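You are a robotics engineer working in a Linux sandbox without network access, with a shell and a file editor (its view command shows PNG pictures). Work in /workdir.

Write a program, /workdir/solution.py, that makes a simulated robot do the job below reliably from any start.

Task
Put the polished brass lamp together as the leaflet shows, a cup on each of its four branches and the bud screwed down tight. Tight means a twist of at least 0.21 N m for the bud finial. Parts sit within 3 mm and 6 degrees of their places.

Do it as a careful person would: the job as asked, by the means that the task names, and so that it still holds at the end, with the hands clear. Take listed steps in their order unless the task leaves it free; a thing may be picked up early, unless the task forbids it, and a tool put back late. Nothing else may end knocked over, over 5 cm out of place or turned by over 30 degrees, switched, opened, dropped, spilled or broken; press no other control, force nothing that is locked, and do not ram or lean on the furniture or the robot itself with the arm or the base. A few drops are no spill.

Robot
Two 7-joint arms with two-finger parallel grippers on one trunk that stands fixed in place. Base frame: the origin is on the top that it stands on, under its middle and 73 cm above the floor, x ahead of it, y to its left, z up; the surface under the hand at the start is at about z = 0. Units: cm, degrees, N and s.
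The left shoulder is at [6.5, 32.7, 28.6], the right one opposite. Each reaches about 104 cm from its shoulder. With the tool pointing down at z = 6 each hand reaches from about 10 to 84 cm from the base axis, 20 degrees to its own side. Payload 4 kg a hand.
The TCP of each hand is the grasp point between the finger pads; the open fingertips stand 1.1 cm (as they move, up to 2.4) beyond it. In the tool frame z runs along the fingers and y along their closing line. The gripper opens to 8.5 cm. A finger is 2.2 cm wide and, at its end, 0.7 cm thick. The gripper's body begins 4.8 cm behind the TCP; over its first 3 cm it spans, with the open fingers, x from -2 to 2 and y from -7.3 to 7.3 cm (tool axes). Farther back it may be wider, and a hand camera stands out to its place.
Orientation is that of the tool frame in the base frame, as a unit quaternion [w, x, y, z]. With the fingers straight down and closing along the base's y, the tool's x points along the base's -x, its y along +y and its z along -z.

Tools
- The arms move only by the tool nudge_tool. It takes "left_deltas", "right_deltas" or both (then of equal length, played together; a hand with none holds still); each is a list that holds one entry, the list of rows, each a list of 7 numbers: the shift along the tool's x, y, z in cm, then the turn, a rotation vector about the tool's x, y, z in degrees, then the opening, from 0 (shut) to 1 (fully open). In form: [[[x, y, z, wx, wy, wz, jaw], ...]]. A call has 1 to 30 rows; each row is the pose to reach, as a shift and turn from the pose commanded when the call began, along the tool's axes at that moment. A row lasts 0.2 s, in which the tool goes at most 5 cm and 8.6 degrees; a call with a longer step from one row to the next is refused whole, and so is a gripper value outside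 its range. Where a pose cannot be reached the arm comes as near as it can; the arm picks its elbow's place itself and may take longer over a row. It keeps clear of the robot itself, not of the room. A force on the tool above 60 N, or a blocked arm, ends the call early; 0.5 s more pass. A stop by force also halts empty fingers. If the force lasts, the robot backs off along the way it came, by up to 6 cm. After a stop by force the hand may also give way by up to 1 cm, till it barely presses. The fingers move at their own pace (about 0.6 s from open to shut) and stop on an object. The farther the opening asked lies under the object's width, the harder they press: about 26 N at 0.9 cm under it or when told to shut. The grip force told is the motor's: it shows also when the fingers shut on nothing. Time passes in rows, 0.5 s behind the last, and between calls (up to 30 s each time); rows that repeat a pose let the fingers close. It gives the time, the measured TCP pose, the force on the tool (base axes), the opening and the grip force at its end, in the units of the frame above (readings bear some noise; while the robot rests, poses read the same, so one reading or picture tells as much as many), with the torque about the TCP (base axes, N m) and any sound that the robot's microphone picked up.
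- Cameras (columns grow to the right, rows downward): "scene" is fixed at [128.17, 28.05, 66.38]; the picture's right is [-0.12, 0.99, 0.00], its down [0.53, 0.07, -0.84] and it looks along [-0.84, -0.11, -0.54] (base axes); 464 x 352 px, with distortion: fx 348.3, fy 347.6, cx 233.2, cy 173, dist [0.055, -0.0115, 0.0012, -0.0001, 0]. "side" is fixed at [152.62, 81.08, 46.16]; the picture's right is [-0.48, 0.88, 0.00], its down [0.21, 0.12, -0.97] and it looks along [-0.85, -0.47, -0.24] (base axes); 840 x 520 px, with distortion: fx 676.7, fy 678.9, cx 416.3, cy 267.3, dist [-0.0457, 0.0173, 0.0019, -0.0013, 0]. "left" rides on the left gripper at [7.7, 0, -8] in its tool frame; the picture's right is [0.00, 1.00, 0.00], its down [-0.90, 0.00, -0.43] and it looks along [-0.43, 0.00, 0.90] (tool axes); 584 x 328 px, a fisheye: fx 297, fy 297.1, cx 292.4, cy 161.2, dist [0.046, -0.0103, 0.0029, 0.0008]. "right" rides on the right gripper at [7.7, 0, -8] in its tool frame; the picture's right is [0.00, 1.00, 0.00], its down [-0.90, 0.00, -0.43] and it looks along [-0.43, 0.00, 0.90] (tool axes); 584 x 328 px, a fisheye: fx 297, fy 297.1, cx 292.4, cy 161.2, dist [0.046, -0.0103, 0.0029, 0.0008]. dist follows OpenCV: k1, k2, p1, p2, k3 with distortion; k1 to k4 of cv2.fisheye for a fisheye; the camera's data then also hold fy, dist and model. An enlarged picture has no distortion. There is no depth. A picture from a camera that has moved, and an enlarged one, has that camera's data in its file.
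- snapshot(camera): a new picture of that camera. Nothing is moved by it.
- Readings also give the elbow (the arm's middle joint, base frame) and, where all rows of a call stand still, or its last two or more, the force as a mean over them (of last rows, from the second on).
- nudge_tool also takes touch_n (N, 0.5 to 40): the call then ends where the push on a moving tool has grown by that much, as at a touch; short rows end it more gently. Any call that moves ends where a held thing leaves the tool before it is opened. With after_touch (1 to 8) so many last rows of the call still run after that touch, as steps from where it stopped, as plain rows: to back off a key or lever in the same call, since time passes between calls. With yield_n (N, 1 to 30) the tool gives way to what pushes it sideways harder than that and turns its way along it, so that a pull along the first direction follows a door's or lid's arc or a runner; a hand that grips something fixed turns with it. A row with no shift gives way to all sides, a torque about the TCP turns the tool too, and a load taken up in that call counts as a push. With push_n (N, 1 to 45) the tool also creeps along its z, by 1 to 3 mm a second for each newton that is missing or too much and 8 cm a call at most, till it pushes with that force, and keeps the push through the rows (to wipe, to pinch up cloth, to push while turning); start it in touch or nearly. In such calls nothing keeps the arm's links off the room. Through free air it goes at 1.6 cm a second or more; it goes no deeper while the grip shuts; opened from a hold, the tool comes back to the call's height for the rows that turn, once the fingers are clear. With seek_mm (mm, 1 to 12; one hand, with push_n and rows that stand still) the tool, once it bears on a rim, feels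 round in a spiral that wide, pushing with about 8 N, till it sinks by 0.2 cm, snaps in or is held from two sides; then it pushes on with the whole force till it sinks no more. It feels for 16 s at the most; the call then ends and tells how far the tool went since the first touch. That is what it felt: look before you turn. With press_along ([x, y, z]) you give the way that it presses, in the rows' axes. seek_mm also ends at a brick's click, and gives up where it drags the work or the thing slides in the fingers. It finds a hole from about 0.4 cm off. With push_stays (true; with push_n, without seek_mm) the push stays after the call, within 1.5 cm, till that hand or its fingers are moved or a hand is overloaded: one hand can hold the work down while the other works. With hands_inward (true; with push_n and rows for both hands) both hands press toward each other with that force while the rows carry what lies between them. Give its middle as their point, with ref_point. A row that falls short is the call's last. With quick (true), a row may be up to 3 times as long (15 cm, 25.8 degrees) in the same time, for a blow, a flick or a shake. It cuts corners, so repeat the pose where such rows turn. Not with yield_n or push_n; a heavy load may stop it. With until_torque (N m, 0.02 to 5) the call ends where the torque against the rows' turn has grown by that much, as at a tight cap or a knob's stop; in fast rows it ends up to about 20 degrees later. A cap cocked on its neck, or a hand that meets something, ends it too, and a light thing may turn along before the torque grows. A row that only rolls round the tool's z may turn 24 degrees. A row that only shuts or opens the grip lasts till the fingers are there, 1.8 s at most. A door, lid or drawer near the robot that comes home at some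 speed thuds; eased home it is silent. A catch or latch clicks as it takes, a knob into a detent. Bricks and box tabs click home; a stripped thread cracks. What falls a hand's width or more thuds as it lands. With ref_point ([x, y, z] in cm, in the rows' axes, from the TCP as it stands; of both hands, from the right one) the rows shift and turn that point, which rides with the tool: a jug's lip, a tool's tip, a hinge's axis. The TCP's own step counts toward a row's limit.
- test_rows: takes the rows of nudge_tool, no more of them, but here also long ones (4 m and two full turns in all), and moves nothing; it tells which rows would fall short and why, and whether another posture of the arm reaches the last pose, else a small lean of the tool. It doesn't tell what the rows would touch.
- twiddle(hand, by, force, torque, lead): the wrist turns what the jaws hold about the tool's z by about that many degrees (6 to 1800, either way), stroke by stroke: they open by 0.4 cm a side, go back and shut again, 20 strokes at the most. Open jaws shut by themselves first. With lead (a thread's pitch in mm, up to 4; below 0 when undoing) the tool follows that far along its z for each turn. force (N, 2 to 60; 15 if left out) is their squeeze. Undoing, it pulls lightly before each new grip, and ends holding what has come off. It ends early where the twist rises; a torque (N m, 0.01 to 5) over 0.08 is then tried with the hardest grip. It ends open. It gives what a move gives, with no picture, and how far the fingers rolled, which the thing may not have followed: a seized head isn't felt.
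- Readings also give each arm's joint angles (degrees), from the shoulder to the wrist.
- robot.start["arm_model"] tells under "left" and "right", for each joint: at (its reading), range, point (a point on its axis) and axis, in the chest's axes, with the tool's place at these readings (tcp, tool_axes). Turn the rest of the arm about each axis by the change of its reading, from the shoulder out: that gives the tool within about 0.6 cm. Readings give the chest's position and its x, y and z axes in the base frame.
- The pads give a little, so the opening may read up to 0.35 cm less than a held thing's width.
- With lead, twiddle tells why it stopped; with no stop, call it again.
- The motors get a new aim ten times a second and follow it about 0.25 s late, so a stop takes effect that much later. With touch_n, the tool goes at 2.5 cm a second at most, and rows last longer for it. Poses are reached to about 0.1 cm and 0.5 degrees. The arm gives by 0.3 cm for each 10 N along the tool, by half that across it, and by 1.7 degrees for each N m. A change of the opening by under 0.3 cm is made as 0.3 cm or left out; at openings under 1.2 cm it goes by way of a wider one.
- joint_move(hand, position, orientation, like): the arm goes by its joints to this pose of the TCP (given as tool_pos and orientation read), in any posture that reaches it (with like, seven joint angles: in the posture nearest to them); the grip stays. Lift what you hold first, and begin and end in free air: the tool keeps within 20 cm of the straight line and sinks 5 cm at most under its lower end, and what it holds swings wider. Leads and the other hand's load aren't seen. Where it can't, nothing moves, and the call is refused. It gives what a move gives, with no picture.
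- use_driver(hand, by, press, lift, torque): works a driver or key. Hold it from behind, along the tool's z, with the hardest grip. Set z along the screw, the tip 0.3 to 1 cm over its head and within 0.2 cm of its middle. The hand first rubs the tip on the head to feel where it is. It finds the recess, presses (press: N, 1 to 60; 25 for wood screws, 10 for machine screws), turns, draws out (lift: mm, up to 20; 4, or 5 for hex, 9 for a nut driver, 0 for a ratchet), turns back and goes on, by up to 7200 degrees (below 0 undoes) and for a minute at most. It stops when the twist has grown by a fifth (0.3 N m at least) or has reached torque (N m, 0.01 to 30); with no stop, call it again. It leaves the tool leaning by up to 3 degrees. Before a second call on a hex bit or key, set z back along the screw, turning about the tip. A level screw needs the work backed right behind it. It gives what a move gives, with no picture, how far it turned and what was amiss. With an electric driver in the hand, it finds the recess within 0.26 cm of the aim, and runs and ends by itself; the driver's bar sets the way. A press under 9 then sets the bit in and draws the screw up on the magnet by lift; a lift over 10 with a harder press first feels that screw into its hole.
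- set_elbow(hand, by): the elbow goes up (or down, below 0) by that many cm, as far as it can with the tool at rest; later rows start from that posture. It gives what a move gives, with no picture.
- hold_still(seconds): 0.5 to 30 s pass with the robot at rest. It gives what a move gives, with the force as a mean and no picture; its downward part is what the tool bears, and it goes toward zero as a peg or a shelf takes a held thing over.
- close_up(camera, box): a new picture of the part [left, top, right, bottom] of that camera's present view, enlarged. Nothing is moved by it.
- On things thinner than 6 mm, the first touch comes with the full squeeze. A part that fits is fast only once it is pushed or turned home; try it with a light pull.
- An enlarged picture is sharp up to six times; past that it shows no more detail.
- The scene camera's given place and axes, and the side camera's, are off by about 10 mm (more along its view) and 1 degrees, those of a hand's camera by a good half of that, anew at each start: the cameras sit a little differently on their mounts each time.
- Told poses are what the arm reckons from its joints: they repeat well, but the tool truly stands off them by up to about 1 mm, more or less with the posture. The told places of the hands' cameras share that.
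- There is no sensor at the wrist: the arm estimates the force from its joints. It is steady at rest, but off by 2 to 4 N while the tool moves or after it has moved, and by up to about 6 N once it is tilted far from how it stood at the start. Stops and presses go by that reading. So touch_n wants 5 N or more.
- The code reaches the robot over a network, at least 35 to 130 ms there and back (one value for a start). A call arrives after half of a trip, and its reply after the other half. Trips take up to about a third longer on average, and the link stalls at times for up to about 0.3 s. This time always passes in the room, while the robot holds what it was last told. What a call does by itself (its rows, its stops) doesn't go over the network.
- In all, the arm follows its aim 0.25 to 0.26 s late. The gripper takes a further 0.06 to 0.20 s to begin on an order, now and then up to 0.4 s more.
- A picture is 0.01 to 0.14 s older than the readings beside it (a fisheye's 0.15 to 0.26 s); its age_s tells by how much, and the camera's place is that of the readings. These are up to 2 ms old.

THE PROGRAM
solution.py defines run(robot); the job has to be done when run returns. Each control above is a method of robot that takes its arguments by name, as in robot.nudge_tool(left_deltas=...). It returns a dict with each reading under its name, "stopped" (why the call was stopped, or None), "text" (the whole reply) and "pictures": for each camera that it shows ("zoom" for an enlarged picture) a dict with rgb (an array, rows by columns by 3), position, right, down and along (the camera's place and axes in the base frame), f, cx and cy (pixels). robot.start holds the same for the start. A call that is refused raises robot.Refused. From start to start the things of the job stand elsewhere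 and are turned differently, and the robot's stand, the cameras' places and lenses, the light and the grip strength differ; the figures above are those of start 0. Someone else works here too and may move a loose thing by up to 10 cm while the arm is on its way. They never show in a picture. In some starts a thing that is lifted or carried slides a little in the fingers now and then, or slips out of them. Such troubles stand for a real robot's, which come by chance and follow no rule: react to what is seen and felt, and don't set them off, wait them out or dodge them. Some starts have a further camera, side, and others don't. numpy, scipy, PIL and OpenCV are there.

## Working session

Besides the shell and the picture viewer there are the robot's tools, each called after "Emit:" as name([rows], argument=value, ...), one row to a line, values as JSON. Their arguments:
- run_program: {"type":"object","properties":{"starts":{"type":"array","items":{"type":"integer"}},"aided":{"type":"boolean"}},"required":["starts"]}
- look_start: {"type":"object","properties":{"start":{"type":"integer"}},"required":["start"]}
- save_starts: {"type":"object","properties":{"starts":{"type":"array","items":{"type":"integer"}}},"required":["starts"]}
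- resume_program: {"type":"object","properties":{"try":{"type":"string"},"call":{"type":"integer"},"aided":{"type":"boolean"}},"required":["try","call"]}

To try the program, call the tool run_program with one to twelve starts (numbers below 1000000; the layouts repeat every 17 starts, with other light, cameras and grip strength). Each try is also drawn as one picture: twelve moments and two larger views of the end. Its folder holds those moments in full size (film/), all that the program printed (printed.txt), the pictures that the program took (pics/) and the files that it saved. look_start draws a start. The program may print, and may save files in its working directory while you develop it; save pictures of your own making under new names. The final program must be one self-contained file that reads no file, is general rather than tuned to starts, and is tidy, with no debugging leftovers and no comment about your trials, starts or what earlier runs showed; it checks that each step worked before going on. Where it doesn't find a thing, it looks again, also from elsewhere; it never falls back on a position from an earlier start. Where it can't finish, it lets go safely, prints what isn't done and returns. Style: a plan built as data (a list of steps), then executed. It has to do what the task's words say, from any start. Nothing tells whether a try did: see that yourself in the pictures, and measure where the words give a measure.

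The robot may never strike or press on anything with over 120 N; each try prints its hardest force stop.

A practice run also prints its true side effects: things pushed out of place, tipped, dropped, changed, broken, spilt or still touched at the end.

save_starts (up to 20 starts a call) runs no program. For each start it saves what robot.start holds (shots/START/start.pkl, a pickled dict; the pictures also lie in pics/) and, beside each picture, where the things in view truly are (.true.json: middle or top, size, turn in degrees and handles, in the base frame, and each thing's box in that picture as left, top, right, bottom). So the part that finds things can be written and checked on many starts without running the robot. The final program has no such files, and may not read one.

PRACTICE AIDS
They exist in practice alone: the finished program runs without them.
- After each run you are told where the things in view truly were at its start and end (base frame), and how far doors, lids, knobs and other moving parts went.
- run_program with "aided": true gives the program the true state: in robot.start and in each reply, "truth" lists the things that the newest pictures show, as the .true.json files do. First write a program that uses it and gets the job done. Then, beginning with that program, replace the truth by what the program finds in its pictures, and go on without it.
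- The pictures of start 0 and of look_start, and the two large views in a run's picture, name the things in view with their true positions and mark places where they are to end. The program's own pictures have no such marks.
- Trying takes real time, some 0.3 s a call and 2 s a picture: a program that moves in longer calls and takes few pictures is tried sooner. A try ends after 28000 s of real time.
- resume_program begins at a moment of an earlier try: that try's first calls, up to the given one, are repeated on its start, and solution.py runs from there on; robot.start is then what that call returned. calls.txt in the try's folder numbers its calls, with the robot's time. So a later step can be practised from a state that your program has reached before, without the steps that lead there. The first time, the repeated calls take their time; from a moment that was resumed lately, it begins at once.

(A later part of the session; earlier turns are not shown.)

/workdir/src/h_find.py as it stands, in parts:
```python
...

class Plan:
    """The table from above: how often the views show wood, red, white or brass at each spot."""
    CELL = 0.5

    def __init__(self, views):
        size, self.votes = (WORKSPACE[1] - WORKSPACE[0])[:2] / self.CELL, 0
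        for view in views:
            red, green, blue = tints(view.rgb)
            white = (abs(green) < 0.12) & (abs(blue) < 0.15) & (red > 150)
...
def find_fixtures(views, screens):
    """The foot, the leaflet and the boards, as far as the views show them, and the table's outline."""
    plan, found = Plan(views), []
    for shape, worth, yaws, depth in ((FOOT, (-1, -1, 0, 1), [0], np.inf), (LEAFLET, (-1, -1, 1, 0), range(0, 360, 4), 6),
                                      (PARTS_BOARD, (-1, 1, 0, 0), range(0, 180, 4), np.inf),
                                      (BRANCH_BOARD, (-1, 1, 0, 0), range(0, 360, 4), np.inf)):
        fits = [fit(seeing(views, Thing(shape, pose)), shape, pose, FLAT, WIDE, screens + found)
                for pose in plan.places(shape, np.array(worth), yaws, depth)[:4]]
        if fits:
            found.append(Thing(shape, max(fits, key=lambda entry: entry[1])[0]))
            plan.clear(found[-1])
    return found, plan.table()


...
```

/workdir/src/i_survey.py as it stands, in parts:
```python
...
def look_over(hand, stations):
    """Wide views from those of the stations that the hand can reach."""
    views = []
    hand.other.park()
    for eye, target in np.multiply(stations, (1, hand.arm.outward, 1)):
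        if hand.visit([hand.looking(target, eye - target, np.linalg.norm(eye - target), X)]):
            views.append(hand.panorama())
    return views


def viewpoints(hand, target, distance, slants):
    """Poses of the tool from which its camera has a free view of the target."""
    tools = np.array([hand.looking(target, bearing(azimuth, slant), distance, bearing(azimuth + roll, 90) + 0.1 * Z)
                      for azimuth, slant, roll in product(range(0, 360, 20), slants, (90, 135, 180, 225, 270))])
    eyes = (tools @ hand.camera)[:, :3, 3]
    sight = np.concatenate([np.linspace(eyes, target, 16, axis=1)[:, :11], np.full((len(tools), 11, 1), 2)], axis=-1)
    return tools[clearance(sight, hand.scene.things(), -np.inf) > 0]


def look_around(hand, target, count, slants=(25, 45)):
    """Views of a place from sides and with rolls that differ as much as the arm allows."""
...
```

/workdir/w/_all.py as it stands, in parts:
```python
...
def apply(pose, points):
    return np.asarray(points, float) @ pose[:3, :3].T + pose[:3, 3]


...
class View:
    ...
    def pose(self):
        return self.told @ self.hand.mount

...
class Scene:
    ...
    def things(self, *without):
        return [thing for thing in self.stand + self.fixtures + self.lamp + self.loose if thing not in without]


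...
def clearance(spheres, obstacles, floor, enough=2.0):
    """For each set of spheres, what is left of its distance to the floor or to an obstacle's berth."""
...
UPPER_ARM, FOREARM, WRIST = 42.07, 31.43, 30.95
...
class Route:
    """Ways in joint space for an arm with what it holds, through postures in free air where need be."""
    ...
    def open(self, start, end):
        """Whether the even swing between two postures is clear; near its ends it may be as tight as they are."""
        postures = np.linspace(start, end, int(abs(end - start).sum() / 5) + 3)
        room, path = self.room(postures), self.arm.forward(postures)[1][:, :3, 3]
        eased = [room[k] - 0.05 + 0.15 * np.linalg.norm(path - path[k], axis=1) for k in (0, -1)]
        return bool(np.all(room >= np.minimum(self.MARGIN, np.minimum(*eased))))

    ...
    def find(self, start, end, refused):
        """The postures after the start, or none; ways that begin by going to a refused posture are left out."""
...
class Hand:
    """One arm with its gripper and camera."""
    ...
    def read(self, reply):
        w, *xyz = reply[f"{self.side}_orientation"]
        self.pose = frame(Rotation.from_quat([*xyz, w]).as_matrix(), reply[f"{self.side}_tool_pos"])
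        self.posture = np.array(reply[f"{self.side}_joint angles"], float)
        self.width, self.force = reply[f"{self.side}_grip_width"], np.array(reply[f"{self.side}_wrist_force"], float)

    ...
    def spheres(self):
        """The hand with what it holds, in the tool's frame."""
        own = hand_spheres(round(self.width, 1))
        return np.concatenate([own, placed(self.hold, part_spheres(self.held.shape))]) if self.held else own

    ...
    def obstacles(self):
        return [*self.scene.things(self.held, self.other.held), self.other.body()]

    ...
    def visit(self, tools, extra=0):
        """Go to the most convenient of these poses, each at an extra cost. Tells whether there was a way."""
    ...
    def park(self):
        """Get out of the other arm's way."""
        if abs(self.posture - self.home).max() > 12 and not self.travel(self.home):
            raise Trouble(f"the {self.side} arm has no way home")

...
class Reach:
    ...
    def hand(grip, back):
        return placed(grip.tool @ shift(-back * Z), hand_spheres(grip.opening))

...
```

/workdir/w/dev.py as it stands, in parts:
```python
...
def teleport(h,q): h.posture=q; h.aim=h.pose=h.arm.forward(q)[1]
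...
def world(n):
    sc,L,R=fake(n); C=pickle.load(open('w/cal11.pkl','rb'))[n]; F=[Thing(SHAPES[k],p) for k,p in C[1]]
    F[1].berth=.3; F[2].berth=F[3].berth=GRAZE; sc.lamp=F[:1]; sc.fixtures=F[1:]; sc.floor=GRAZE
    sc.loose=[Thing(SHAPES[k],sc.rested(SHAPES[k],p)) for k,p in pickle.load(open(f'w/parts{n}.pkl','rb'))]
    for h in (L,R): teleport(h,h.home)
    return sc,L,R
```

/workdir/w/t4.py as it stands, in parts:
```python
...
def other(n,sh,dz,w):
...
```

```bash
cd /workdir; cat src/j_plan.py; cat w/e8.py; cat w/dev.py; cat w/t23.py
```

```text
# ------------------------------------------------------------------------------------------------- gripping

BACK, RISE = 8.0, 7.0       # how far a hand comes in along its fingers, and how far it lifts a part
# Turned parts are gripped at these heights and widths, the first of them for choice.
BANDS = {STOUT: [(2.07, 4.25)], HUB: [(1.25, 5.8)], SLIM: [(3.95, 2.6), (2.3, 2.3)], DISH: [(1.5, 2.2)],
         BUD: [(1.2, 3.05), (3.1, 2.3)], CUP: [(2.45, 4.3), (0.1, 2.4)]}
# A branch that lies flat is gripped by its edges: x, z, the slope of the closing line, the width, and the cost.
EDGES = [(0, -1, 0, 1.02, 0), (4.79, 1.23, -79, 4.06, 1), (5.4, 1.84, -42.5, 4.75, 1.5), (5.87, 1.27, 40, 5.18, 2),
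         (3.8, 2.46, -43, 1.57, 2), (7.3, 2.3, 0, 1.78, 4)]


@dataclass(eq=False)
class Grip:
    """The tool's pose in a part's frame, the widths of the shut and the open fingers, and what the grip is good for."""
    tool: np.ndarray
    width: float
    opening: float
    cost: float
    final: bool


def pinches(shape, point, closing, toward, width, leans, cost, final=-1, depths=(1.5, 0.9, 0.55)):
    """Grips about a point, the fingers pointing one way or leaning from it; up to the final lean they may seat it."""
    upright = frame(np.column_stack([np.cross(closing, toward), closing, toward]))
    for lean, depth, offset in product(leans, depths, (0, 0.45, -0.45)):
        tool = shift(point) @ turn(lean * closing) @ upright @ shift((offset, 0, depth - fingertip(width)))
        skin = apply(inverse(tool), shape.skin[::3])
        if fingers(round(width + 0.25, 1)).distance(skin).min() < 0 or skin[abs(skin[:, 0]) < 2.5, 2].min() < -4.2:
            continue
        for play, flip in product((0.8, 0.35), (0, 180)):
            opening = round(width + 2 * play, 1)
            if fingers(opening).distance(np.concatenate([skin, skin + Z, skin + 2 * Z])).min() > 0.12:
                yield Grip(tool @ turn(flip * Z), width, opening,
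                           cost + abs(lean - leans[0]) / 40 + 2.5 * (1 - depth / depths[0]) + abs(offset) + 3 * (0.8 - play),
                           abs(lean) <= final)


@lru_cache
def grips(shape):
    found = []
    if shape is BRANCH:
        for x, z, cost in ((2.2, 1.5, 0), (3.5, 1.3, 1)):
            found += pinches(shape, (x, 0, z), Y, -Z, 0.7, (20, 0, 10, 35, 50, 70, 90, -20, -45), cost, 90)
        for side, (x, z, slope, width, cost) in product((1, -1), EDGES):
            found += pinches(shape, (x, 0, z), apply(turn(-slope * Y), X), side * Y, width, (0, 15, -15, 30, -30), cost,
                             depths=(0.5, 0.3, 0.15))
        return found
    leans = (50, 40, 60, 75, 90, 0, 20) if shape in (STOUT, HUB) else (0, 15, 30, 45, 60, 70, 80, 90, 105)
    for rank, (height, width) in enumerate(BANDS[shape]):
        found += pinches(shape, height * Z, Y, -Z, width, leans, 3 * rank, -1 if rank else 0 if shape is BUD else 90,
                         (1.5, 0.9, 0.55, 0.3))
    return found


def alike(shape, pose):
    """The poses in which a part fills the same room; for a turned one, the first has its y level."""
    if shape is BRANCH:
        return pose[None]
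    level = np.degrees(np.arctan2(pose[2, 1], pose[2, 0])) if pose[2, 2] < 0.999 else 0
    return np.array([pose @ turn((level + spin) * Z) for spin in range(0, 360, 15)])


def stances(hand, contacts, grip, rise, obstacles):
    """Where the hand can come in open to each pose and go up shut, or the other way about.

    Gives, for both flips of the wrist, the cost and the postures at the outer and at the upper end.
    """
    costs, ends = np.full((len(contacts), 2), np.inf), np.zeros((2, len(contacts), 2, 7))
    live, room = np.flatnonzero(contacts[:, 2, 2] < 0.3), np.full(len(contacts), 0.6)
    path = [(shift(up * Z), np.eye(4), grip.width) for up in np.linspace(0, rise, int(rise / 2.5) + 1)]
    path[1:1] = [(np.eye(4), shift(-back * Z), grip.opening) for back in (0, 1.5, 4, BACK)]
    for before, after, width in path:
        tools, spheres = before @ contacts[live] @ after, hand_spheres(round(width, 1))
        room[live] = np.minimum(room[live], hand_room(tools, spheres, obstacles, GRAZE, 0.6))
        live = live[room[live] >= 0]
        if not len(live):
            return costs, ends
    postures, strain = hand.arm.solve(np.array([contacts[live] @ shift(-BACK * Z), shift(rise * Z) @ contacts[live],
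                                                contacts[live]]))
    strain = np.where(np.ptp(postures, axis=0).max(-1) < 50, strain.max(0), np.inf).reshape(len(live), 2, -1)
    postures = postures.reshape(3, len(live), 2, -1, 7)
    for swivel in np.argsort(strain, axis=-1).transpose(2, 0, 1)[:4]:
        n, flip = np.nonzero(np.isinf(costs[live]) & np.isfinite(np.take_along_axis(strain, swivel[..., None], -1)[..., 0]))
        if len(n):
            clear = hand.arm.link_room(postures[:, n, flip, swivel[n, flip]], obstacles, GRAZE).min(0) > 1
            n, flip = n[clear], flip[clear]
            costs[live[n], flip] = strain[n, flip, swivel[n, flip]] + 3 * (0.6 - room[live[n]])
            ends[:, live[n], flip] = postures[:2, n, flip, swivel[n, flip]]
    return costs, ends


class Reach:
    """How one hand can use each of some grips on a part at each of some poses."""
    KEPT = 5

    def __init__(self, hand, poses, choice, rise, obstacles):
        self.hand, self.poses, self.grips = hand, np.array(poses), choice
        costs, ends = np.full((len(choice), len(poses), 2), np.inf), np.zeros((2, len(choice), len(poses), 2, 7))
        for size in {(grip.width, grip.opening) for grip in choice}:
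            group = [k for k, grip in enumerate(choice) if (grip.width, grip.opening) == size]
            contacts = self.poses @ np.array([choice[k].tool for k in group])[:, None]
            cost, end = stances(hand, contacts.reshape(-1, 4, 4), choice[group[0]], rise, obstacles)
            costs[group], ends[:, group] = cost.reshape(len(group), -1, 2), end.reshape(2, len(group), -1, 2, 7)
        self.costs = costs.reshape(len(choice), 2 * len(poses))
        self.outer, self.upper = ends.reshape(2, len(choice), 2 * len(poses), 7)

    def feasible(self):
        return [grip for grip, costs in zip(self.grips, self.costs) if np.isfinite(costs).any()]

    def onward(self, grip, postures):
        """The least cost of carrying the part to one of the poses, from each of the postures."""
        if grip not in self.grips:
            return np.full(len(postures), np.inf)
        k = self.grips.index(grip)
        return np.min(self.costs[k] + cdist(postures, self.upper[k], "chebyshev") / 60, axis=1)


@lru_cache(maxsize=None)
def compatible(giving, taking):
    """Whether one hand can come in and grip a part while the other holds it, and the first can then draw back."""
    def hand(grip, back):
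        return placed(grip.tool @ shift(-back * Z), hand_spheres(grip.opening))

    return all(clearance(hand(taking, come), [Balls(hand(giving, go), 0.3)], -np.inf) >= 0
               for come, go in ((0, 0), (2, 0), (5, 0), (0, 2), (0, 5)))


def free_spots(scene, part):
    """Level places with room for a part and the fingers around it, the handiest first."""
    spots = np.array([(x, y, 0) for x, y in product(np.arange(12, 70, 3.0), np.arange(-54, 55, 3.0))])
    ring = (part.shape.radius + 1) * Lathe.spokes(1, 0.5)
    levels = scene.ground((spots[:, None] + ring).reshape(-1, 3)).reshape(len(spots), -1)
    spots[:, 2] = levels[:, 0]
    room = np.min([thing.distance(spots + height * Z) for thing, height in product(scene.things(part), (1.2, 4))
                   if thing.shape is not PARTS_BOARD], axis=0) - part.shape.radius
    costs = np.linalg.norm(spots - (42, 0, 0), axis=1) / 10 - np.minimum(room, 10) / 2
    costs[(np.ptp(levels, axis=1) > 0) | (scene.table.distance(*spots.T[:2]) > -9) | (room < 3)] = np.inf
    found = []
    while np.isfinite(costs.min()) and len(found) < 6:
        found.append(spots[costs.argmin()])
        costs[np.linalg.norm(spots - found[-1], axis=1) < 9] = np.inf
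    return found
def run(robot):
    robot=_Robot(robot); scene=Scene(); hands=L,R=Hand(robot,'left',scene),Hand(robot,'right',scene); L.other,R.other=R,L
    try:
        TAG[0]='survey'
        find_loose(hands,KIT,get_bearings(hands)); log('found',[(p.shape.name,p.middle.round(1).tolist(),round(angle(p.pose[:3,2],Z)),p.sure) for p in scene.loose])
        TAG[0]='review'
        for _ in range(10):
            doubt=[p for p in scene.loose if not p.sure]
            if not doubt: break
            p=min(doubt,key=lambda p:min(np.linalg.norm(p.middle-h.pose[:3,3])+50*(abs(h.posture-h.home).max()<12) for h in hands))
            ok=review(hands,p.middle); log('review',p.shape.name,p.middle,ok); p.sure=True
        log('found',[(p.shape.name,p.middle.round(1).tolist(),round(angle(p.pose[:3,2],Z)),p.sure) for p in scene.loose])
        L.park(); R.park(); robot.hold_still(seconds=.5); log('calls',robot.n)
        _pk.dump(_state(scene,hands),open('state.pkl','wb'))
    finally:
        _save(); log('real',_tm.time()-_T0,'cpu',_tm.process_time())
import sys, pickle, time, glob, json, os
os.chdir('/workdir')
_src=''.join(open(f).read() for f in sorted(glob.glob('/workdir/src/[a-z]_*.py')))
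open('/workdir/w/_all.py','w').write(_src); exec(compile(_src,'/workdir/w/_all.py','exec'))
np.set_printoptions(suppress=True,linewidth=200,precision=3)
class Stub:
    def __init__(s,camera,width=8.5): s.camera=camera; s.mount=np.eye(4); s.width=width
def mkview(p,hand):
    hand.width=p['w']; v=View(p,hand); v.p=p; return v
def oldlog(n):
    L=pickle.load(open(f'/workdir/runs/009_start{n}/log.pkl','rb')); S=[p for p in L if p['tag']=='station']
    hands={p['side']:Stub(inverse(p['T'])@told_camera(p)) for p in S}
    return [mkview(stitched([S[k+j] for j in (0,3,4,7,1,2,5,6)]),hands[S[k]['side']]) for k in range(0,len(S),8)],hands
def pp(pose): return '(%.2f %.2f %.2f) yaw %.1f tilt %.1f'%(*pose[:3,3],np.degrees(np.arctan2(pose[1,0],pose[0,0])),angle(pose[:3,2],Z))
def draw(view,items,scale=1,crop=None,im=None):
    if im is None: im=view.rgb[:,:,::-1].copy()
    box=(0,0,*view.size)
    if crop:
        sh,pose=items[0]; c=view.pixels(apply(pose,sh.middle)); r=crop*view.f/apply(inverse(view.pose)@pose,sh.middle)[2]; box=(c[0]-r,c[1]-r,2*r,2*r)
    k=scale/box[2] if scale>10 else scale
    M=np.array([[k,0,-box[0]*k],[0,k,-box[1]*k]],float); im=cv2.warpAffine(im,M,(int(round(box[2]*k)),int(round(box[3]*k))),flags=cv2.INTER_CUBIC)
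    for sh,pose in items:
        pr=Probe(view,sh,inverse(view.pose)@pose,.12,[view.fingers])
        if not pr.count: continue
        pl,tr=pr.match(np.zeros(pr.count),.03)
        for a,t in zip(pr.at,tr): cv2.circle(im,tuple(np.int32((a-box[:2])*k*16)),14,(0,255,0) if t>.2 else (255,0,255),-1,cv2.LINE_AA,4)
    return im
def tile(ims,cols,name='w/m.png'):
    h=max(i.shape[0] for i in ims); w=max(i.shape[1] for i in ims)
    ims=[cv2.copyMakeBorder(i,0,h-i.shape[0],0,w-i.shape[1],0) for i in ims]; ims+=[ims[0]*0]*(-len(ims)%cols)
    cv2.imwrite(name,np.vstack([np.hstack(ims[k:k+cols]) for k in range(0,len(ims),cols)]))
def calib(views,things,hands,rounds=((1.5,1,.6),COARSE)):
    # things: [(shape,pose,leeway)]
    for reaches in rounds:
        def sights(x):
            x=x.reshape(-1,6); m={h:h.mount@twist(y) for h,y in zip(hands,x)}; P=[p@twist(y) for (s,p,l),y in zip(things,x[len(hands):])]
            return [(v,s,inverse(v.told@m[v.hand])@P[k],()) for k,(s,p,l) in enumerate(things) for v in views if v.holds(v.pixels(apply(p,s.middle)),-100)]
        x,sup=adjust(sights,[1,1,1,1.5,1.5,1.5]*len(hands)+[a for t in things for a in t[2]],reaches); x=x.reshape(-1,6)
        for h,y in zip(hands,x): h.mount=h.mount@twist(y)
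        things=[(s,p@twist(y),l) for (s,p,l),y in zip(things,x[len(hands):])]
    return things,sup
def reshape(sightings,piece,reach=.2):
    # least-squares shifts of a piece's corners; sightings: (view,shape,pose)
    O=piece.profile if isinstance(piece,Lathe) else piece.section; n=len(O.corners); rows=[];rhs=[];ws=[]
    for v,sh,pose in sightings:
        rel=inverse(v.pose)@pose; pr=Probe(v,sh,rel,reach,[v.fingers])
        if not pr.count: continue
        pl,tr=pr.match(np.zeros(pr.count),reach*.4); P=apply(piece.back,pr.points)
        if isinstance(piece,Lathe): q=np.c_[np.hypot(P[:,0],P[:,1]),P[:,2]]; e1=unit(P*[1,1,0]); ok=np.ones(len(P),bool)
        else: q=P[:,[0,2]]; e1=P*0+X; ok=abs(P[:,1])<piece.half+1e-6
        s=np.clip(np.einsum('nkj,kj->nk',q[:,None]-O.corners,O.sides)/np.maximum((O.sides**2).sum(1),1e-9),0,1); d=np.linalg.norm(q[:,None]-O.corners-s[...,None]*O.sides,axis=2)
        k=d.argmin(1); s=s[np.arange(len(k)),k]; ok&=d.min(1)<1e-3
        def J(e): return np.sum((v.project(apply(rel,pr.points+1e-3*e@piece.pose[:3,:3].T))-pr.at)*pr.across,1)*pr.pixel/1e-3
        j1,j2,j3=J(e1),J(P*0+Z),J(np.sign(P[:,1:2])*Y)
        for i in np.flatnonzero(ok):
            r=np.zeros(2*n+1); r[2*k[i]:2*k[i]+2]+=(1-s[i])*np.array([j1[i],j2[i]]); k2=(k[i]+1)%n; r[2*k2:2*k2+2]+=s[i]*np.array([j1[i],j2[i]])
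            if isinstance(piece,Prism): r[-1]=j3[i]
            rows.append(r); rhs.append(pl[i]); ws.append(tr[i]/(tr[i]+.25))
    Jm,b,w=map(np.array,(rows,rhs,ws)); x=np.zeros(2*n+1)
    for it in range(15):
        ww=w/(1+((Jm@x-b)/.025)**2); N=(Jm.T*ww)@Jm; x=np.linalg.solve(N+np.eye(2*n+1)*.5,Jm.T@(ww*b))
    for c,d,m in zip(O.corners,x[:-1].reshape(-1,2),np.diag(N)[:-1].reshape(-1,2)): print('  ',c,'->',(c+d).round(3),m.round())
    if isinstance(piece,Prism): print('   thickness',2*(piece.half+x[-1]))
    return O.corners+x[:-1].reshape(-1,2)

def truth(n):
    out={}
    for f in sorted(glob.glob(f'/workdir/shots/{n}/pics/*.true.json')):
        for x in json.load(open(f))['things']: out[x['name'],tuple(x['centre'])]=x
    return list(out.values())
import types
def fake(n):
    s=pickle.load(open(f'/workdir/shots/{n}/start.pkl','rb')); rb=types.SimpleNamespace(start=s); sc=Scene(); L,R=Hand(rb,'left',sc),Hand(rb,'right',sc); L.other,R.other=R,L
    return sc,L,R
def teleport(h,q): h.posture=q; h.aim=h.pose=h.arm.forward(q)[1]
SHAPES={s.name:s for s in (FOOT,STOUT,HUB,SLIM,DISH,BUD,CUP,BRANCH,LEAFLET,PARTS_BOARD,BRANCH_BOARD,POST,ARM_BASE)}
def readlog(d): return pickle.load(open(f'/workdir/runs/{d}/log.pkl','rb'))
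def logview(p,hand=None):
    if hand is None: hand=Stub(p['camera']); hand.mount=p['mount']; hand.side=p['side']
    return mkview(dict(p,rgb=cv2.imdecode(p['png'],1)[:,:,::-1].copy()),hand)
def surveylog(d):
    L=readlog(d); hands={p['side']:Stub(p['camera']) for p in L}
    return [logview(p,hands[p['side']]) for p in L if p['tag'] in('station','foot')],hands
def calibrated(n):
    C=pickle.load(open('w/cal11.pkl','rb'))[n]; V,hands=surveylog(f'011_start{n}')
    for s,h in hands.items(): h.mount=C[0][s]; h.side=s
    return V,hands,[Thing(SHAPES[k],p) for k,p in C[1]]
DBG=lambda *a: None
TN={'stout lamp stem':STOUT,'branch hub':HUB,'slim lamp stem':SLIM,'crown dish':DISH,'lamp branch':BRANCH,'wick cup':CUP,'bud finial':BUD}
def scene_of(V,F):
    sc=Scene(); pl=Plan(V[:6]); [pl.clear(f) for f in F]; sc.table=pl.table(); sc.lamp=F[:1]; sc.fixtures=F[1:]; sc.floor=.12; return sc
def compare(n,P):
    out=[]; left=list(P)
    for x in truth(n):
        if x['name'] in TN:
            c=[p for p in left if p.shape is TN[x['name']]]
            if not c: out.append('MISSING '+x['name']+str(x['centre'])); continue
            p=min(c,key=lambda p:np.linalg.norm(p.middle-x['centre'])); d=np.linalg.norm(p.middle-x['centre']); dt=angle(p.pose[:3,2],Z)-x['tilt']
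            if d<3: left.remove(p)
            if d>.4 or abs(dt)>6: out.append('%s %s d %.1f tilt %.0f/%d'%(x['name'],x['centre'],d,dt+x['tilt'],x['tilt']))
    return out+['EXTRA %s %s'%(p.shape.name,p.middle.round(1)) for p in left]
def world(n):
    sc,L,R=fake(n); C=pickle.load(open('w/cal11.pkl','rb'))[n]; F=[Thing(SHAPES[k],p) for k,p in C[1]]
    F[1].berth=.3; F[2].berth=F[3].berth=GRAZE; sc.lamp=F[:1]; sc.fixtures=F[1:]; sc.floor=GRAZE
    sc.loose=[Thing(SHAPES[k],sc.rested(SHAPES[k],p)) for k,p in pickle.load(open(f'w/parts{n}.pkl','rb'))]
    for h in (L,R): teleport(h,h.home)
    return sc,L,R
exec(open('/workdir/w/dev.py').read())
for s in dict.fromkeys(KIT):
    t=time.time(); print(s.name,len(grips(s)),'%.1f'%(time.time()-t),end='; ')
from collections import Counter
print(Counter((g.width,g.opening) for g in grips(BRANCH)))
for n in map(int,sys.argv[1:]):
    sc,L,R=world(n); out=[]; t=time.time()
    for p in sc.loose:
        r=[Reach(h,alike(p.shape,p.pose),grips(p.shape),RISE,sc.things(p)+[h.other.parked()]) for h in (L,R)]
        f=[x.feasible() for x in r]; best=min([np.min(x.costs.min(1)+[g.cost for g in x.grips]) for x in r])
        if best>4 or p.shape is BRANCH and abs(p.pose[2,2])<.8: out.append('%s%.0f %d/%d %.1f'%(p.shape.name[:3],angle(p.pose[:3,2],Z),len(f[0]),len(f[1]),best)+(str(sorted({g.width for x in f for g in x})) if p.shape is BRANCH else ''))
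    print(n,'%.0fs'%(time.time()-t),'; '.join(out))
```

```bash
cd /workdir; ls runs | tail -8; cut -c1-200 runs/013_start15/trace.txt | tail -32; echo; cut -c1-200 runs/013_start6/trace.txt | tail -40
```

```text
011_start8
011_start9
012_start8
013_start11
013_start12
013_start15
013_start16
013_start6
   #1 1s nudge l [-0.01, -0.01, -3.36, 0.0, 0.0, 0.0, 1.0]  -> [54.13, 4.31, 35.97] F [-1.1, -1.2, -2.1] w 8.53 
   #2 2s nudge r [0.0, 0.0, -9.11, 0.0, 0.0, 0.0, 1.0]  -> [43.68, -32.34, 36.03] F [-1.4, 0.6, -0.4] w 8.53 
   #3 8s joint r q [-49, -4, 1, 82, 0, 102, 50] dq 1  -> [23.98, -54.04, 46.03] F [-0.1, 0.7, -1.3] w 8.53 
   #4 16s joint l q [11, -5, 0, 95, 9, 60, -13] dq 1  -> [49.59, 28.36, 44.16] F [0.1, 0.3, -0.7] w 8.53 
   #10 20s joint l q [5, -26, 0, 101, 2, 88, -5] dq 0  -> [26.99, 31.97, 45.08] F [1.0, 0.9, -1.0] w 8.53 
   #16 24s joint l q [43, -5, -2, 80, -5, 110, -46] dq 2  -> [21.46, 13.98, 47.93] F [-1.3, 2.0, -0.5] w 8.53 
   #22 32s joint l q [-47, -4, 3, 82, 0, 102, 50] dq 3  -> [24.02, 54.0, 45.98] F [-1.3, 2.2, -1.0] w 8.53 
   #23 36s joint r q [10, -4, -2, 95, 9, 59, -13] dq 2  -> [49.73, -28.43, 44.09] F [0.0, -1.5, -0.5] w 8.53 
   #29 39s joint r q [4, -26, 0, 101, 2, 88, -4] dq 0  -> [26.97, -32.03, 45.09] F [-0.2, -0.1, 0.0] w 8.53 
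   #35 44s joint r q [44, -5, -1, 80, -5, 109, -46] dq 1  -> [21.48, -14.02, 47.82] F [-0.5, -0.1, -0.7] w 8.53 
   #41 54s joint r q [20, 37, 2, 97, -34, 89, -146] dq 2  -> [29.63, -7.02, 21.35] F [0.3, 2.1, -2.1] w 8.53 
   #44 67s joint r q [33, 29, -4, 89, -31, 81, 80] dq 4  -> [28.79, 3.62, 25.45] F [0.1, 0.9, -1.9] w 8.53 
   #47 81s joint r q [30, -5, -2, 85, 10, 72, 111] dq 3  -> [43.81, -15.04, 49.1] F [0.6, -1.4, -1.2] w 8.53 
   #48 86s joint r q [135, 5, -7, 135, 48, 75, 153] dq 7  -> [9.0, -7.2, 27.27] F [-0.3, -2.0, 0.8] w 8.53 
   #49 88s joint r q [137, 16, -5, 141, 53, 66, 139] dq 5  -> [9.01, -7.16, 21.29] F [0.7, -1.3, -0.4] w 8.53 
   #52 96s joint r q [157, 2, -1, 122, 28, 95, 32] dq 12  -> [1.72, -15.79, 31.76] F [-0.2, -2.6, 0.3] w 8.53 
   #53 102s joint r q [162, -14, 2, 71, 9, 78, -67] dq 7  -> [-27.69, -15.32, 65.31] F [-1.3, 1.7, -2.1] w 8.53 
   #54 104s joint r q [152, 23, 23, 72, 14, 85, -77] dq 3  -> [-20.39, 7.77, 36.8] F [-0.1, 0.0, -0.7] w 8.53 
   #55 106s joint r q [138, 62, 45, 72, 15, 92, -83] dq 2  -> [5.41, 12.05, 19.96] F [-0.9, -1.5, -0.5] w 8.53 
real 134.2348358631134 cpu 20.576611635

   #1 1s nudge l [0.0, 0.0, -4.82, 0.0, 0.0, 0.0, 1.0]  -> [53.64, 8.91, 36.02] F [-1.1, 0.4, -0.4] w 8.51 
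   #2 2s nudge r [-0.02, -0.0, -11.0, 0.0, 0.0, 0.0, 1.0]  -> [44.83, -30.66, 36.1] F [-1.2, -0.3, -3.1] w 8.51 
   #3 7s joint r q [-48, -4, 1, 83, 0, 102, 50] dq 1  -> [24.04, -53.99, 46.02] F [0.0, -0.7, -2.1] w 8.51 
   #4 16s joint l q [7, -5, -4, 95, 8, 59, -12] dq 4  -> [49.58, 28.38, 44.18] F [-1.5, -0.7, -1.1] w 8.51 
   #10 20s joint l q [5, -26, 0, 101, 1, 88, -4] dq 0  -> [26.9, 31.96, 45.17] F [-0.8, 0.1, -0.6] w 8.51 
   #16 24s joint l q [44, -5, 0, 80, -5, 109, -46] dq 1  -> [21.48, 13.94, 47.93] F [-0.8, 1.9, 0.4] w 8.51 
   #22 31s joint l q [-42, -4, 7, 83, 1, 102, 49] dq 7  -> [23.98, 53.99, 45.97] F [-0.2, -1.3, -0.2] w 8.51 
   #23 35s joint r q [6, -4, -4, 94, 8, 60, -12] dq 5  -> [49.74, -28.4, 44.13] F [-1.5, -1.3, -0.8] w 8.51 
   #29 38s joint r q [5, -26, 0, 101, 2, 88, -4] dq 0  -> [27.01, -32.07, 45.07] F [0.3, -0.9, -0.8] w 8.51 
   #35 43s joint r q [44, -5, -1, 80, -5, 109, -46] dq 1  -> [21.53, -13.98, 47.87] F [-0.6, -2.4, -1.5] w 8.51 
   #41 52s joint r q [20, 37, 1, 96, -35, 89, -147] dq 1  -> [30.0, -6.0, 21.3] F [0.0, -1.3, -3.3] w 8.51 
   #44 66s joint r q [35, 30, -2, 87, -31, 81, 79] dq 2  -> [29.15, 4.7, 25.49] F [-2.2, -0.8, -3.3] w 8.51 
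   #47 75s joint r q [57, 19, -14, 87, 4, 88, 120] dq 2  -> [19.99, 0.24, 30.15] F [-1.4, -1.4, -1.2] w 8.51 
   #48 78s joint r q [82, 34, -36, 89, 38, 96, 161] dq 1  -> [10.23, 5.18, 25.42] F [1.1, -0.6, -0.4] w 8.51 
   #51 88s joint r q [81, 7, -12, 86, 26, 94, 40] dq 1  -> [18.32, 0.13, 41.22] F [-1.1, -0.7, -1.4] w 8.51 
   #52 93s joint r q [120, -24, -16, 93, 44, 96, -54] dq 7  -> [6.96, -8.01, 58.13] F [-0.4, -1.0, -3.6] w 8.51 
   #53 96s joint r q [161, -14, 2, 71, 9, 79, -66] dq 8  -> [-27.33, -15.27, 65.02] F [0.1, 0.7, -3.9] w 8.51 
   #54 100s joint r q [136, 62, 44, 70, 16, 93, -83] dq 2  -> [5.78, 13.15, 19.94] F [0.9, -1.9, -0.2] w 8.51 
   #57 109s joint r q [149, -5, 4, 84, 9, 79, 17] dq 6  -> [-22.84, -7.01, 47.98] F [-0.2, -0.9, -3.6] w 8.51 
   #58 111s joint r q [136, -5, 1, 85, 0, 102, 50] dq 1  -> [-12.84, -14.59, 45.07] F [-2.2, 0.0, -1.0] w 8.51 
   #59 114s joint r q [92, -12, 19, 78, 6, 105, 31] dq 1  -> [17.58, -9.92, 51.86] F [-3.0, -0.4, -1.5] w 8.51 
   #60 121s joint r q [-48, -4, 1, 82, 0, 102, 50] dq 1  -> [24.06, -54.02, 46.02] F [-0.3, 0.2, 1.4] w 8.51 
   #61 124s joint l q [-1, 30, -2, 111, -40, 79, 85] dq 2  -> [32.24, 13.22, 21.3] F [-0.4, 0.0, 2.5] w 8.51 
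   #64 128s joint l q [44, 37, -1, 75, -17, 99, 104] dq 1  -> [27.16, -0.94, 25.55] F [0.4, 0.0, -0.2] w 8.51 
   #67 132s joint l q [74, 31, -39, 93, 30, 98, 147] dq 1  -> [10.86, 1.4, 25.54] F [-1.1, 0.7, -2.3] w 8.51 
   #70 141s joint l q [37, 5, -2, 91, -1, 89, 5] dq 3  -> [30.25, 12.04, 36.15] F [-2.0, -0.8, -1.0] w 8.51 
   #71 149s joint l q [-5, 26, 1, 119, -32, 80, -138] dq 1  -> [25.79, 18.83, 21.34] F [-1.5, -0.5, 1.6] w 8.51 
real 153.16593217849731 cpu 15.745570975
```

```bash
cd /workdir
python - <<'EOF'
import re
p='src/i_survey.py'; s=open(p).read()
s=s.replace('''    views = []
    hand.other.park()
    for eye, target in np.multiply(stations, (1, hand.arm.outward, 1)):
        if hand.visit(''','''    views = []
    for station in stations:
        eye, target = np.multiply(station, (1, hand.arm.outward, 1))
        hand.other.park()
        if hand.visit(''')
s=s.replace('''    return tools[clearance(sight, hand.scene.things(), -np.inf) > 0]
''','''    inward = (tools[:, :3, 3] - WRIST * tools[:, :3, 2] - hand.arm.shoulder) * (1, -hand.arm.outward, 0)
    return tools[(clearance(sight, hand.scene.things(), -np.inf) > 0) & (inward[:, 0] > 0.4 * inward[:, 1])]
''')
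s=s.replace('"""Poses of the tool from which its camera has a free view of the target."""','"""Poses of the tool, in front of the post, from which its camera has a free view of the target."""')
open(p,'w').write(s)
p='src/h_find.py'; s=open(p).read()
s=s.replace('class Plan:','class Overhead:').replace('Plan(views)','Overhead(views)')
open(p,'w').write(s)
p='w/dev.py'; s=open(p).read()
s=s.replace('pl=Plan(','pl=Overhead(')
open(p,'w').write(s)
EOF
cat > w/t24.py <<'EOF'
exec(open('/workdir/w/dev.py').read())
# simulated look_around for the calibration: which postures are visited
def simtravel(self,posture):
    stops=Route(self.arm,self.spheres(),self.obstacles(),self.scene.floor).find(self.posture,posture,[])
    for s in stops:
        self.t=getattr(self,'t',0)+abs(s-self.posture).max()/21+1.2; teleport(self,s)
    self.log=getattr(self,'log',[])+[(len(stops),self.posture.round().astype(int).tolist())]
    return bool(stops)
Hand.travel=simtravel
Hand.look=lambda self,t,s: types.SimpleNamespace(pose=self.pose@self.camera)
for n in map(int,sys.argv[1:]):
    sc,L,R=world(n); sc.loose=[]; sc.floor=9
    for t in sc.lamp+sc.fixtures: t.berth=2
    tg=apply(sc.lamp[0].pose,7*Z); print(n,tg.round())
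    for h in (R,L):
        V=look_around(h,tg,4); h.park()
        print('  ',h.side,'%.0fs'%h.t,[(k,q[0]) for k,q in h.log],[ (v.pose[:3,3]-tg).round().astype(int).tolist() for v in V])
EOF
export OMP_NUM_THREADS=1; python w/t24.py 0 1 2 3 4 5 7 8 9 10 13 14 2>&1 | tail -40
```

```text
0 [32. 10.  7.]
   right 23s [(1, 16), (1, 29), (1, 4), (1, 39), (2, -49)] [[21, -7, 22], [-7, -11, 28], [11, -19, 22], [-10, -8, 28]]
   left 26s [(1, -6), (2, 67), (2, -54), (1, -52), (1, -49)] [[21, 7, 22], [-10, -8, 28], [-2, 13, 28], [4, 22, 22]]
1 [25.  3.  7.]
   right 32s [(1, 11), (1, 46), (1, 7), (1, 7), (1, -49)] [[21, -7, 22], [7, 11, 28], [4, -22, 22], [4, -22, 22]]
   left 37s [(1, 2), (1, -48), (1, 33), (1, -3), (1, -49)] [[21, 7, 22], [-2, 13, 28], [10, -8, 28], [4, 22, 22]]
2 [35. 15.  7.]
   right 26s [(2, 20), (1, 43), (2, -15), (1, 11), (2, -49)] [[21, -7, 22], [-10, -8, 28], [4, -22, 22], [21, -7, 22]]
   left 41s [(1, -14), (2, 54), (2, -39), (2, 69), (2, -49)] [[10, 8, 28], [-7, -11, 28], [-11, 19, 22], [11, -19, 22]]
3 [32. 14.  7.]
   right 28s [(2, 33), (1, 34), (1, 16), (1, 37), (2, -49)] [[13, 0, 28], [-7, -11, 28], [11, -19, 22], [12, 4, 28]]
   left 40s [(1, -14), (1, 57), (2, -41), (2, 73), (2, -49)] [[10, 8, 28], [-7, -11, 28], [-11, 19, 22], [11, -19, 22]]
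4 [ 28. -19.   7.]
   right 35s [(1, -14), (1, -36), (2, 64), (1, 25), (1, -49)] [[12, -4, 28], [-4, -22, 22], [11, 19, 22], [12, -4, 28]]
   left 38s [(2, 42), (1, 0), (3, 34), (3, 26), (2, -49)] [[12, -4, 28], [11, 19, 22], [-11, 19, 22], [21, 7, 22]]
5 [21. -6.  7.]
   right 34s [(1, 0), (1, 43), (1, -6), (1, 20), (1, -49)] [[21, -7, 22], [7, 11, 28], [4, -22, 22], [21, -7, 22]]
   left 36s [(1, 14), (1, -24), (1, 24), (1, 10), (1, -49)] [[21, 7, 22], [-2, 13, 28], [21, -7, 22], [4, 22, 22]]
7 [17. -1.  7.]
   right 38s [(1, 6), (1, 122), (1, 41), (1, 0), (1, -49)] [[21, -7, 22], [-2, -13, 28], [10, 8, 28], [4, -22, 22]]
   left 36s [(1, 9), (1, 51), (1, 4), (1, 37), (2, -49)] [[21, 7, 22], [7, -11, 28], [4, 22, 22], [21, 7, 22]]
8 [ 33. -20.   7.]
   right 34s [(1, -4), (1, 52), (2, -55), (2, 72), (1, -49)] [[13, 0, 28], [-7, 11, 28], [4, -22, 22], [11, 19, 22]]
   left 27s [(2, 37), (1, 40), (1, 25), (1, 50), (2, -49)] [[13, 0, 28], [-7, 11, 28], [11, 19, 22], [-10, 8, 28]]
9 [24. -0.  7.]
   right 34s [(1, 6), (1, 45), (1, 2), (1, -5), (1, -49)] [[21, -7, 22], [7, 11, 28], [4, -22, 22], [4, -22, 22]]
   left 36s [(1, 7), (1, -34), (1, 18), (1, 2), (1, -49)] [[21, 7, 22], [-2, 13, 28], [21, -7, 22], [4, 22, 22]]
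10 [ 32. -18.   7.]
   right 34s [(1, -11), (1, -31), (2, 68), (1, 62), (2, -49)] [[12, -4, 28], [-4, -22, 22], [2, 13, 28], [11, 19, 22]]
   left 39s [(2, 36), (1, -16), (1, 23), (3, 27), (3, -49)] [[13, 0, 28], [4, 22, 22], [21, 7, 22], [-11, 19, 22]]
13 [37.  6.  7.]
   right 45s [(2, 23), (1, 2), (1, 4), (3, -52), (3, -49)] [[13, 0, 28], [-4, -22, 22], [17, -14, 22], [-4, -22, 22]]
   left 39s [(1, 5), (1, -14), (2, 63), (2, -2), (1, -49)] [[12, 4, 28], [-4, 22, 22], [7, -11, 28], [-4, 22, 22]]
14 [25. 13.  7.]
   right 46s [(2, 40), (1, 19), (1, 21), (3, -33), (3, -49)] [[12, 4, 28], [4, -22, 22], [21, -7, 22], [4, -22, 22]]
   left 37s [(1, -9), (1, 34), (1, -15), (2, 66), (2, -49)] [[21, 7, 22], [7, -11, 28], [4, 22, 22], [7, -11, 28]]
```

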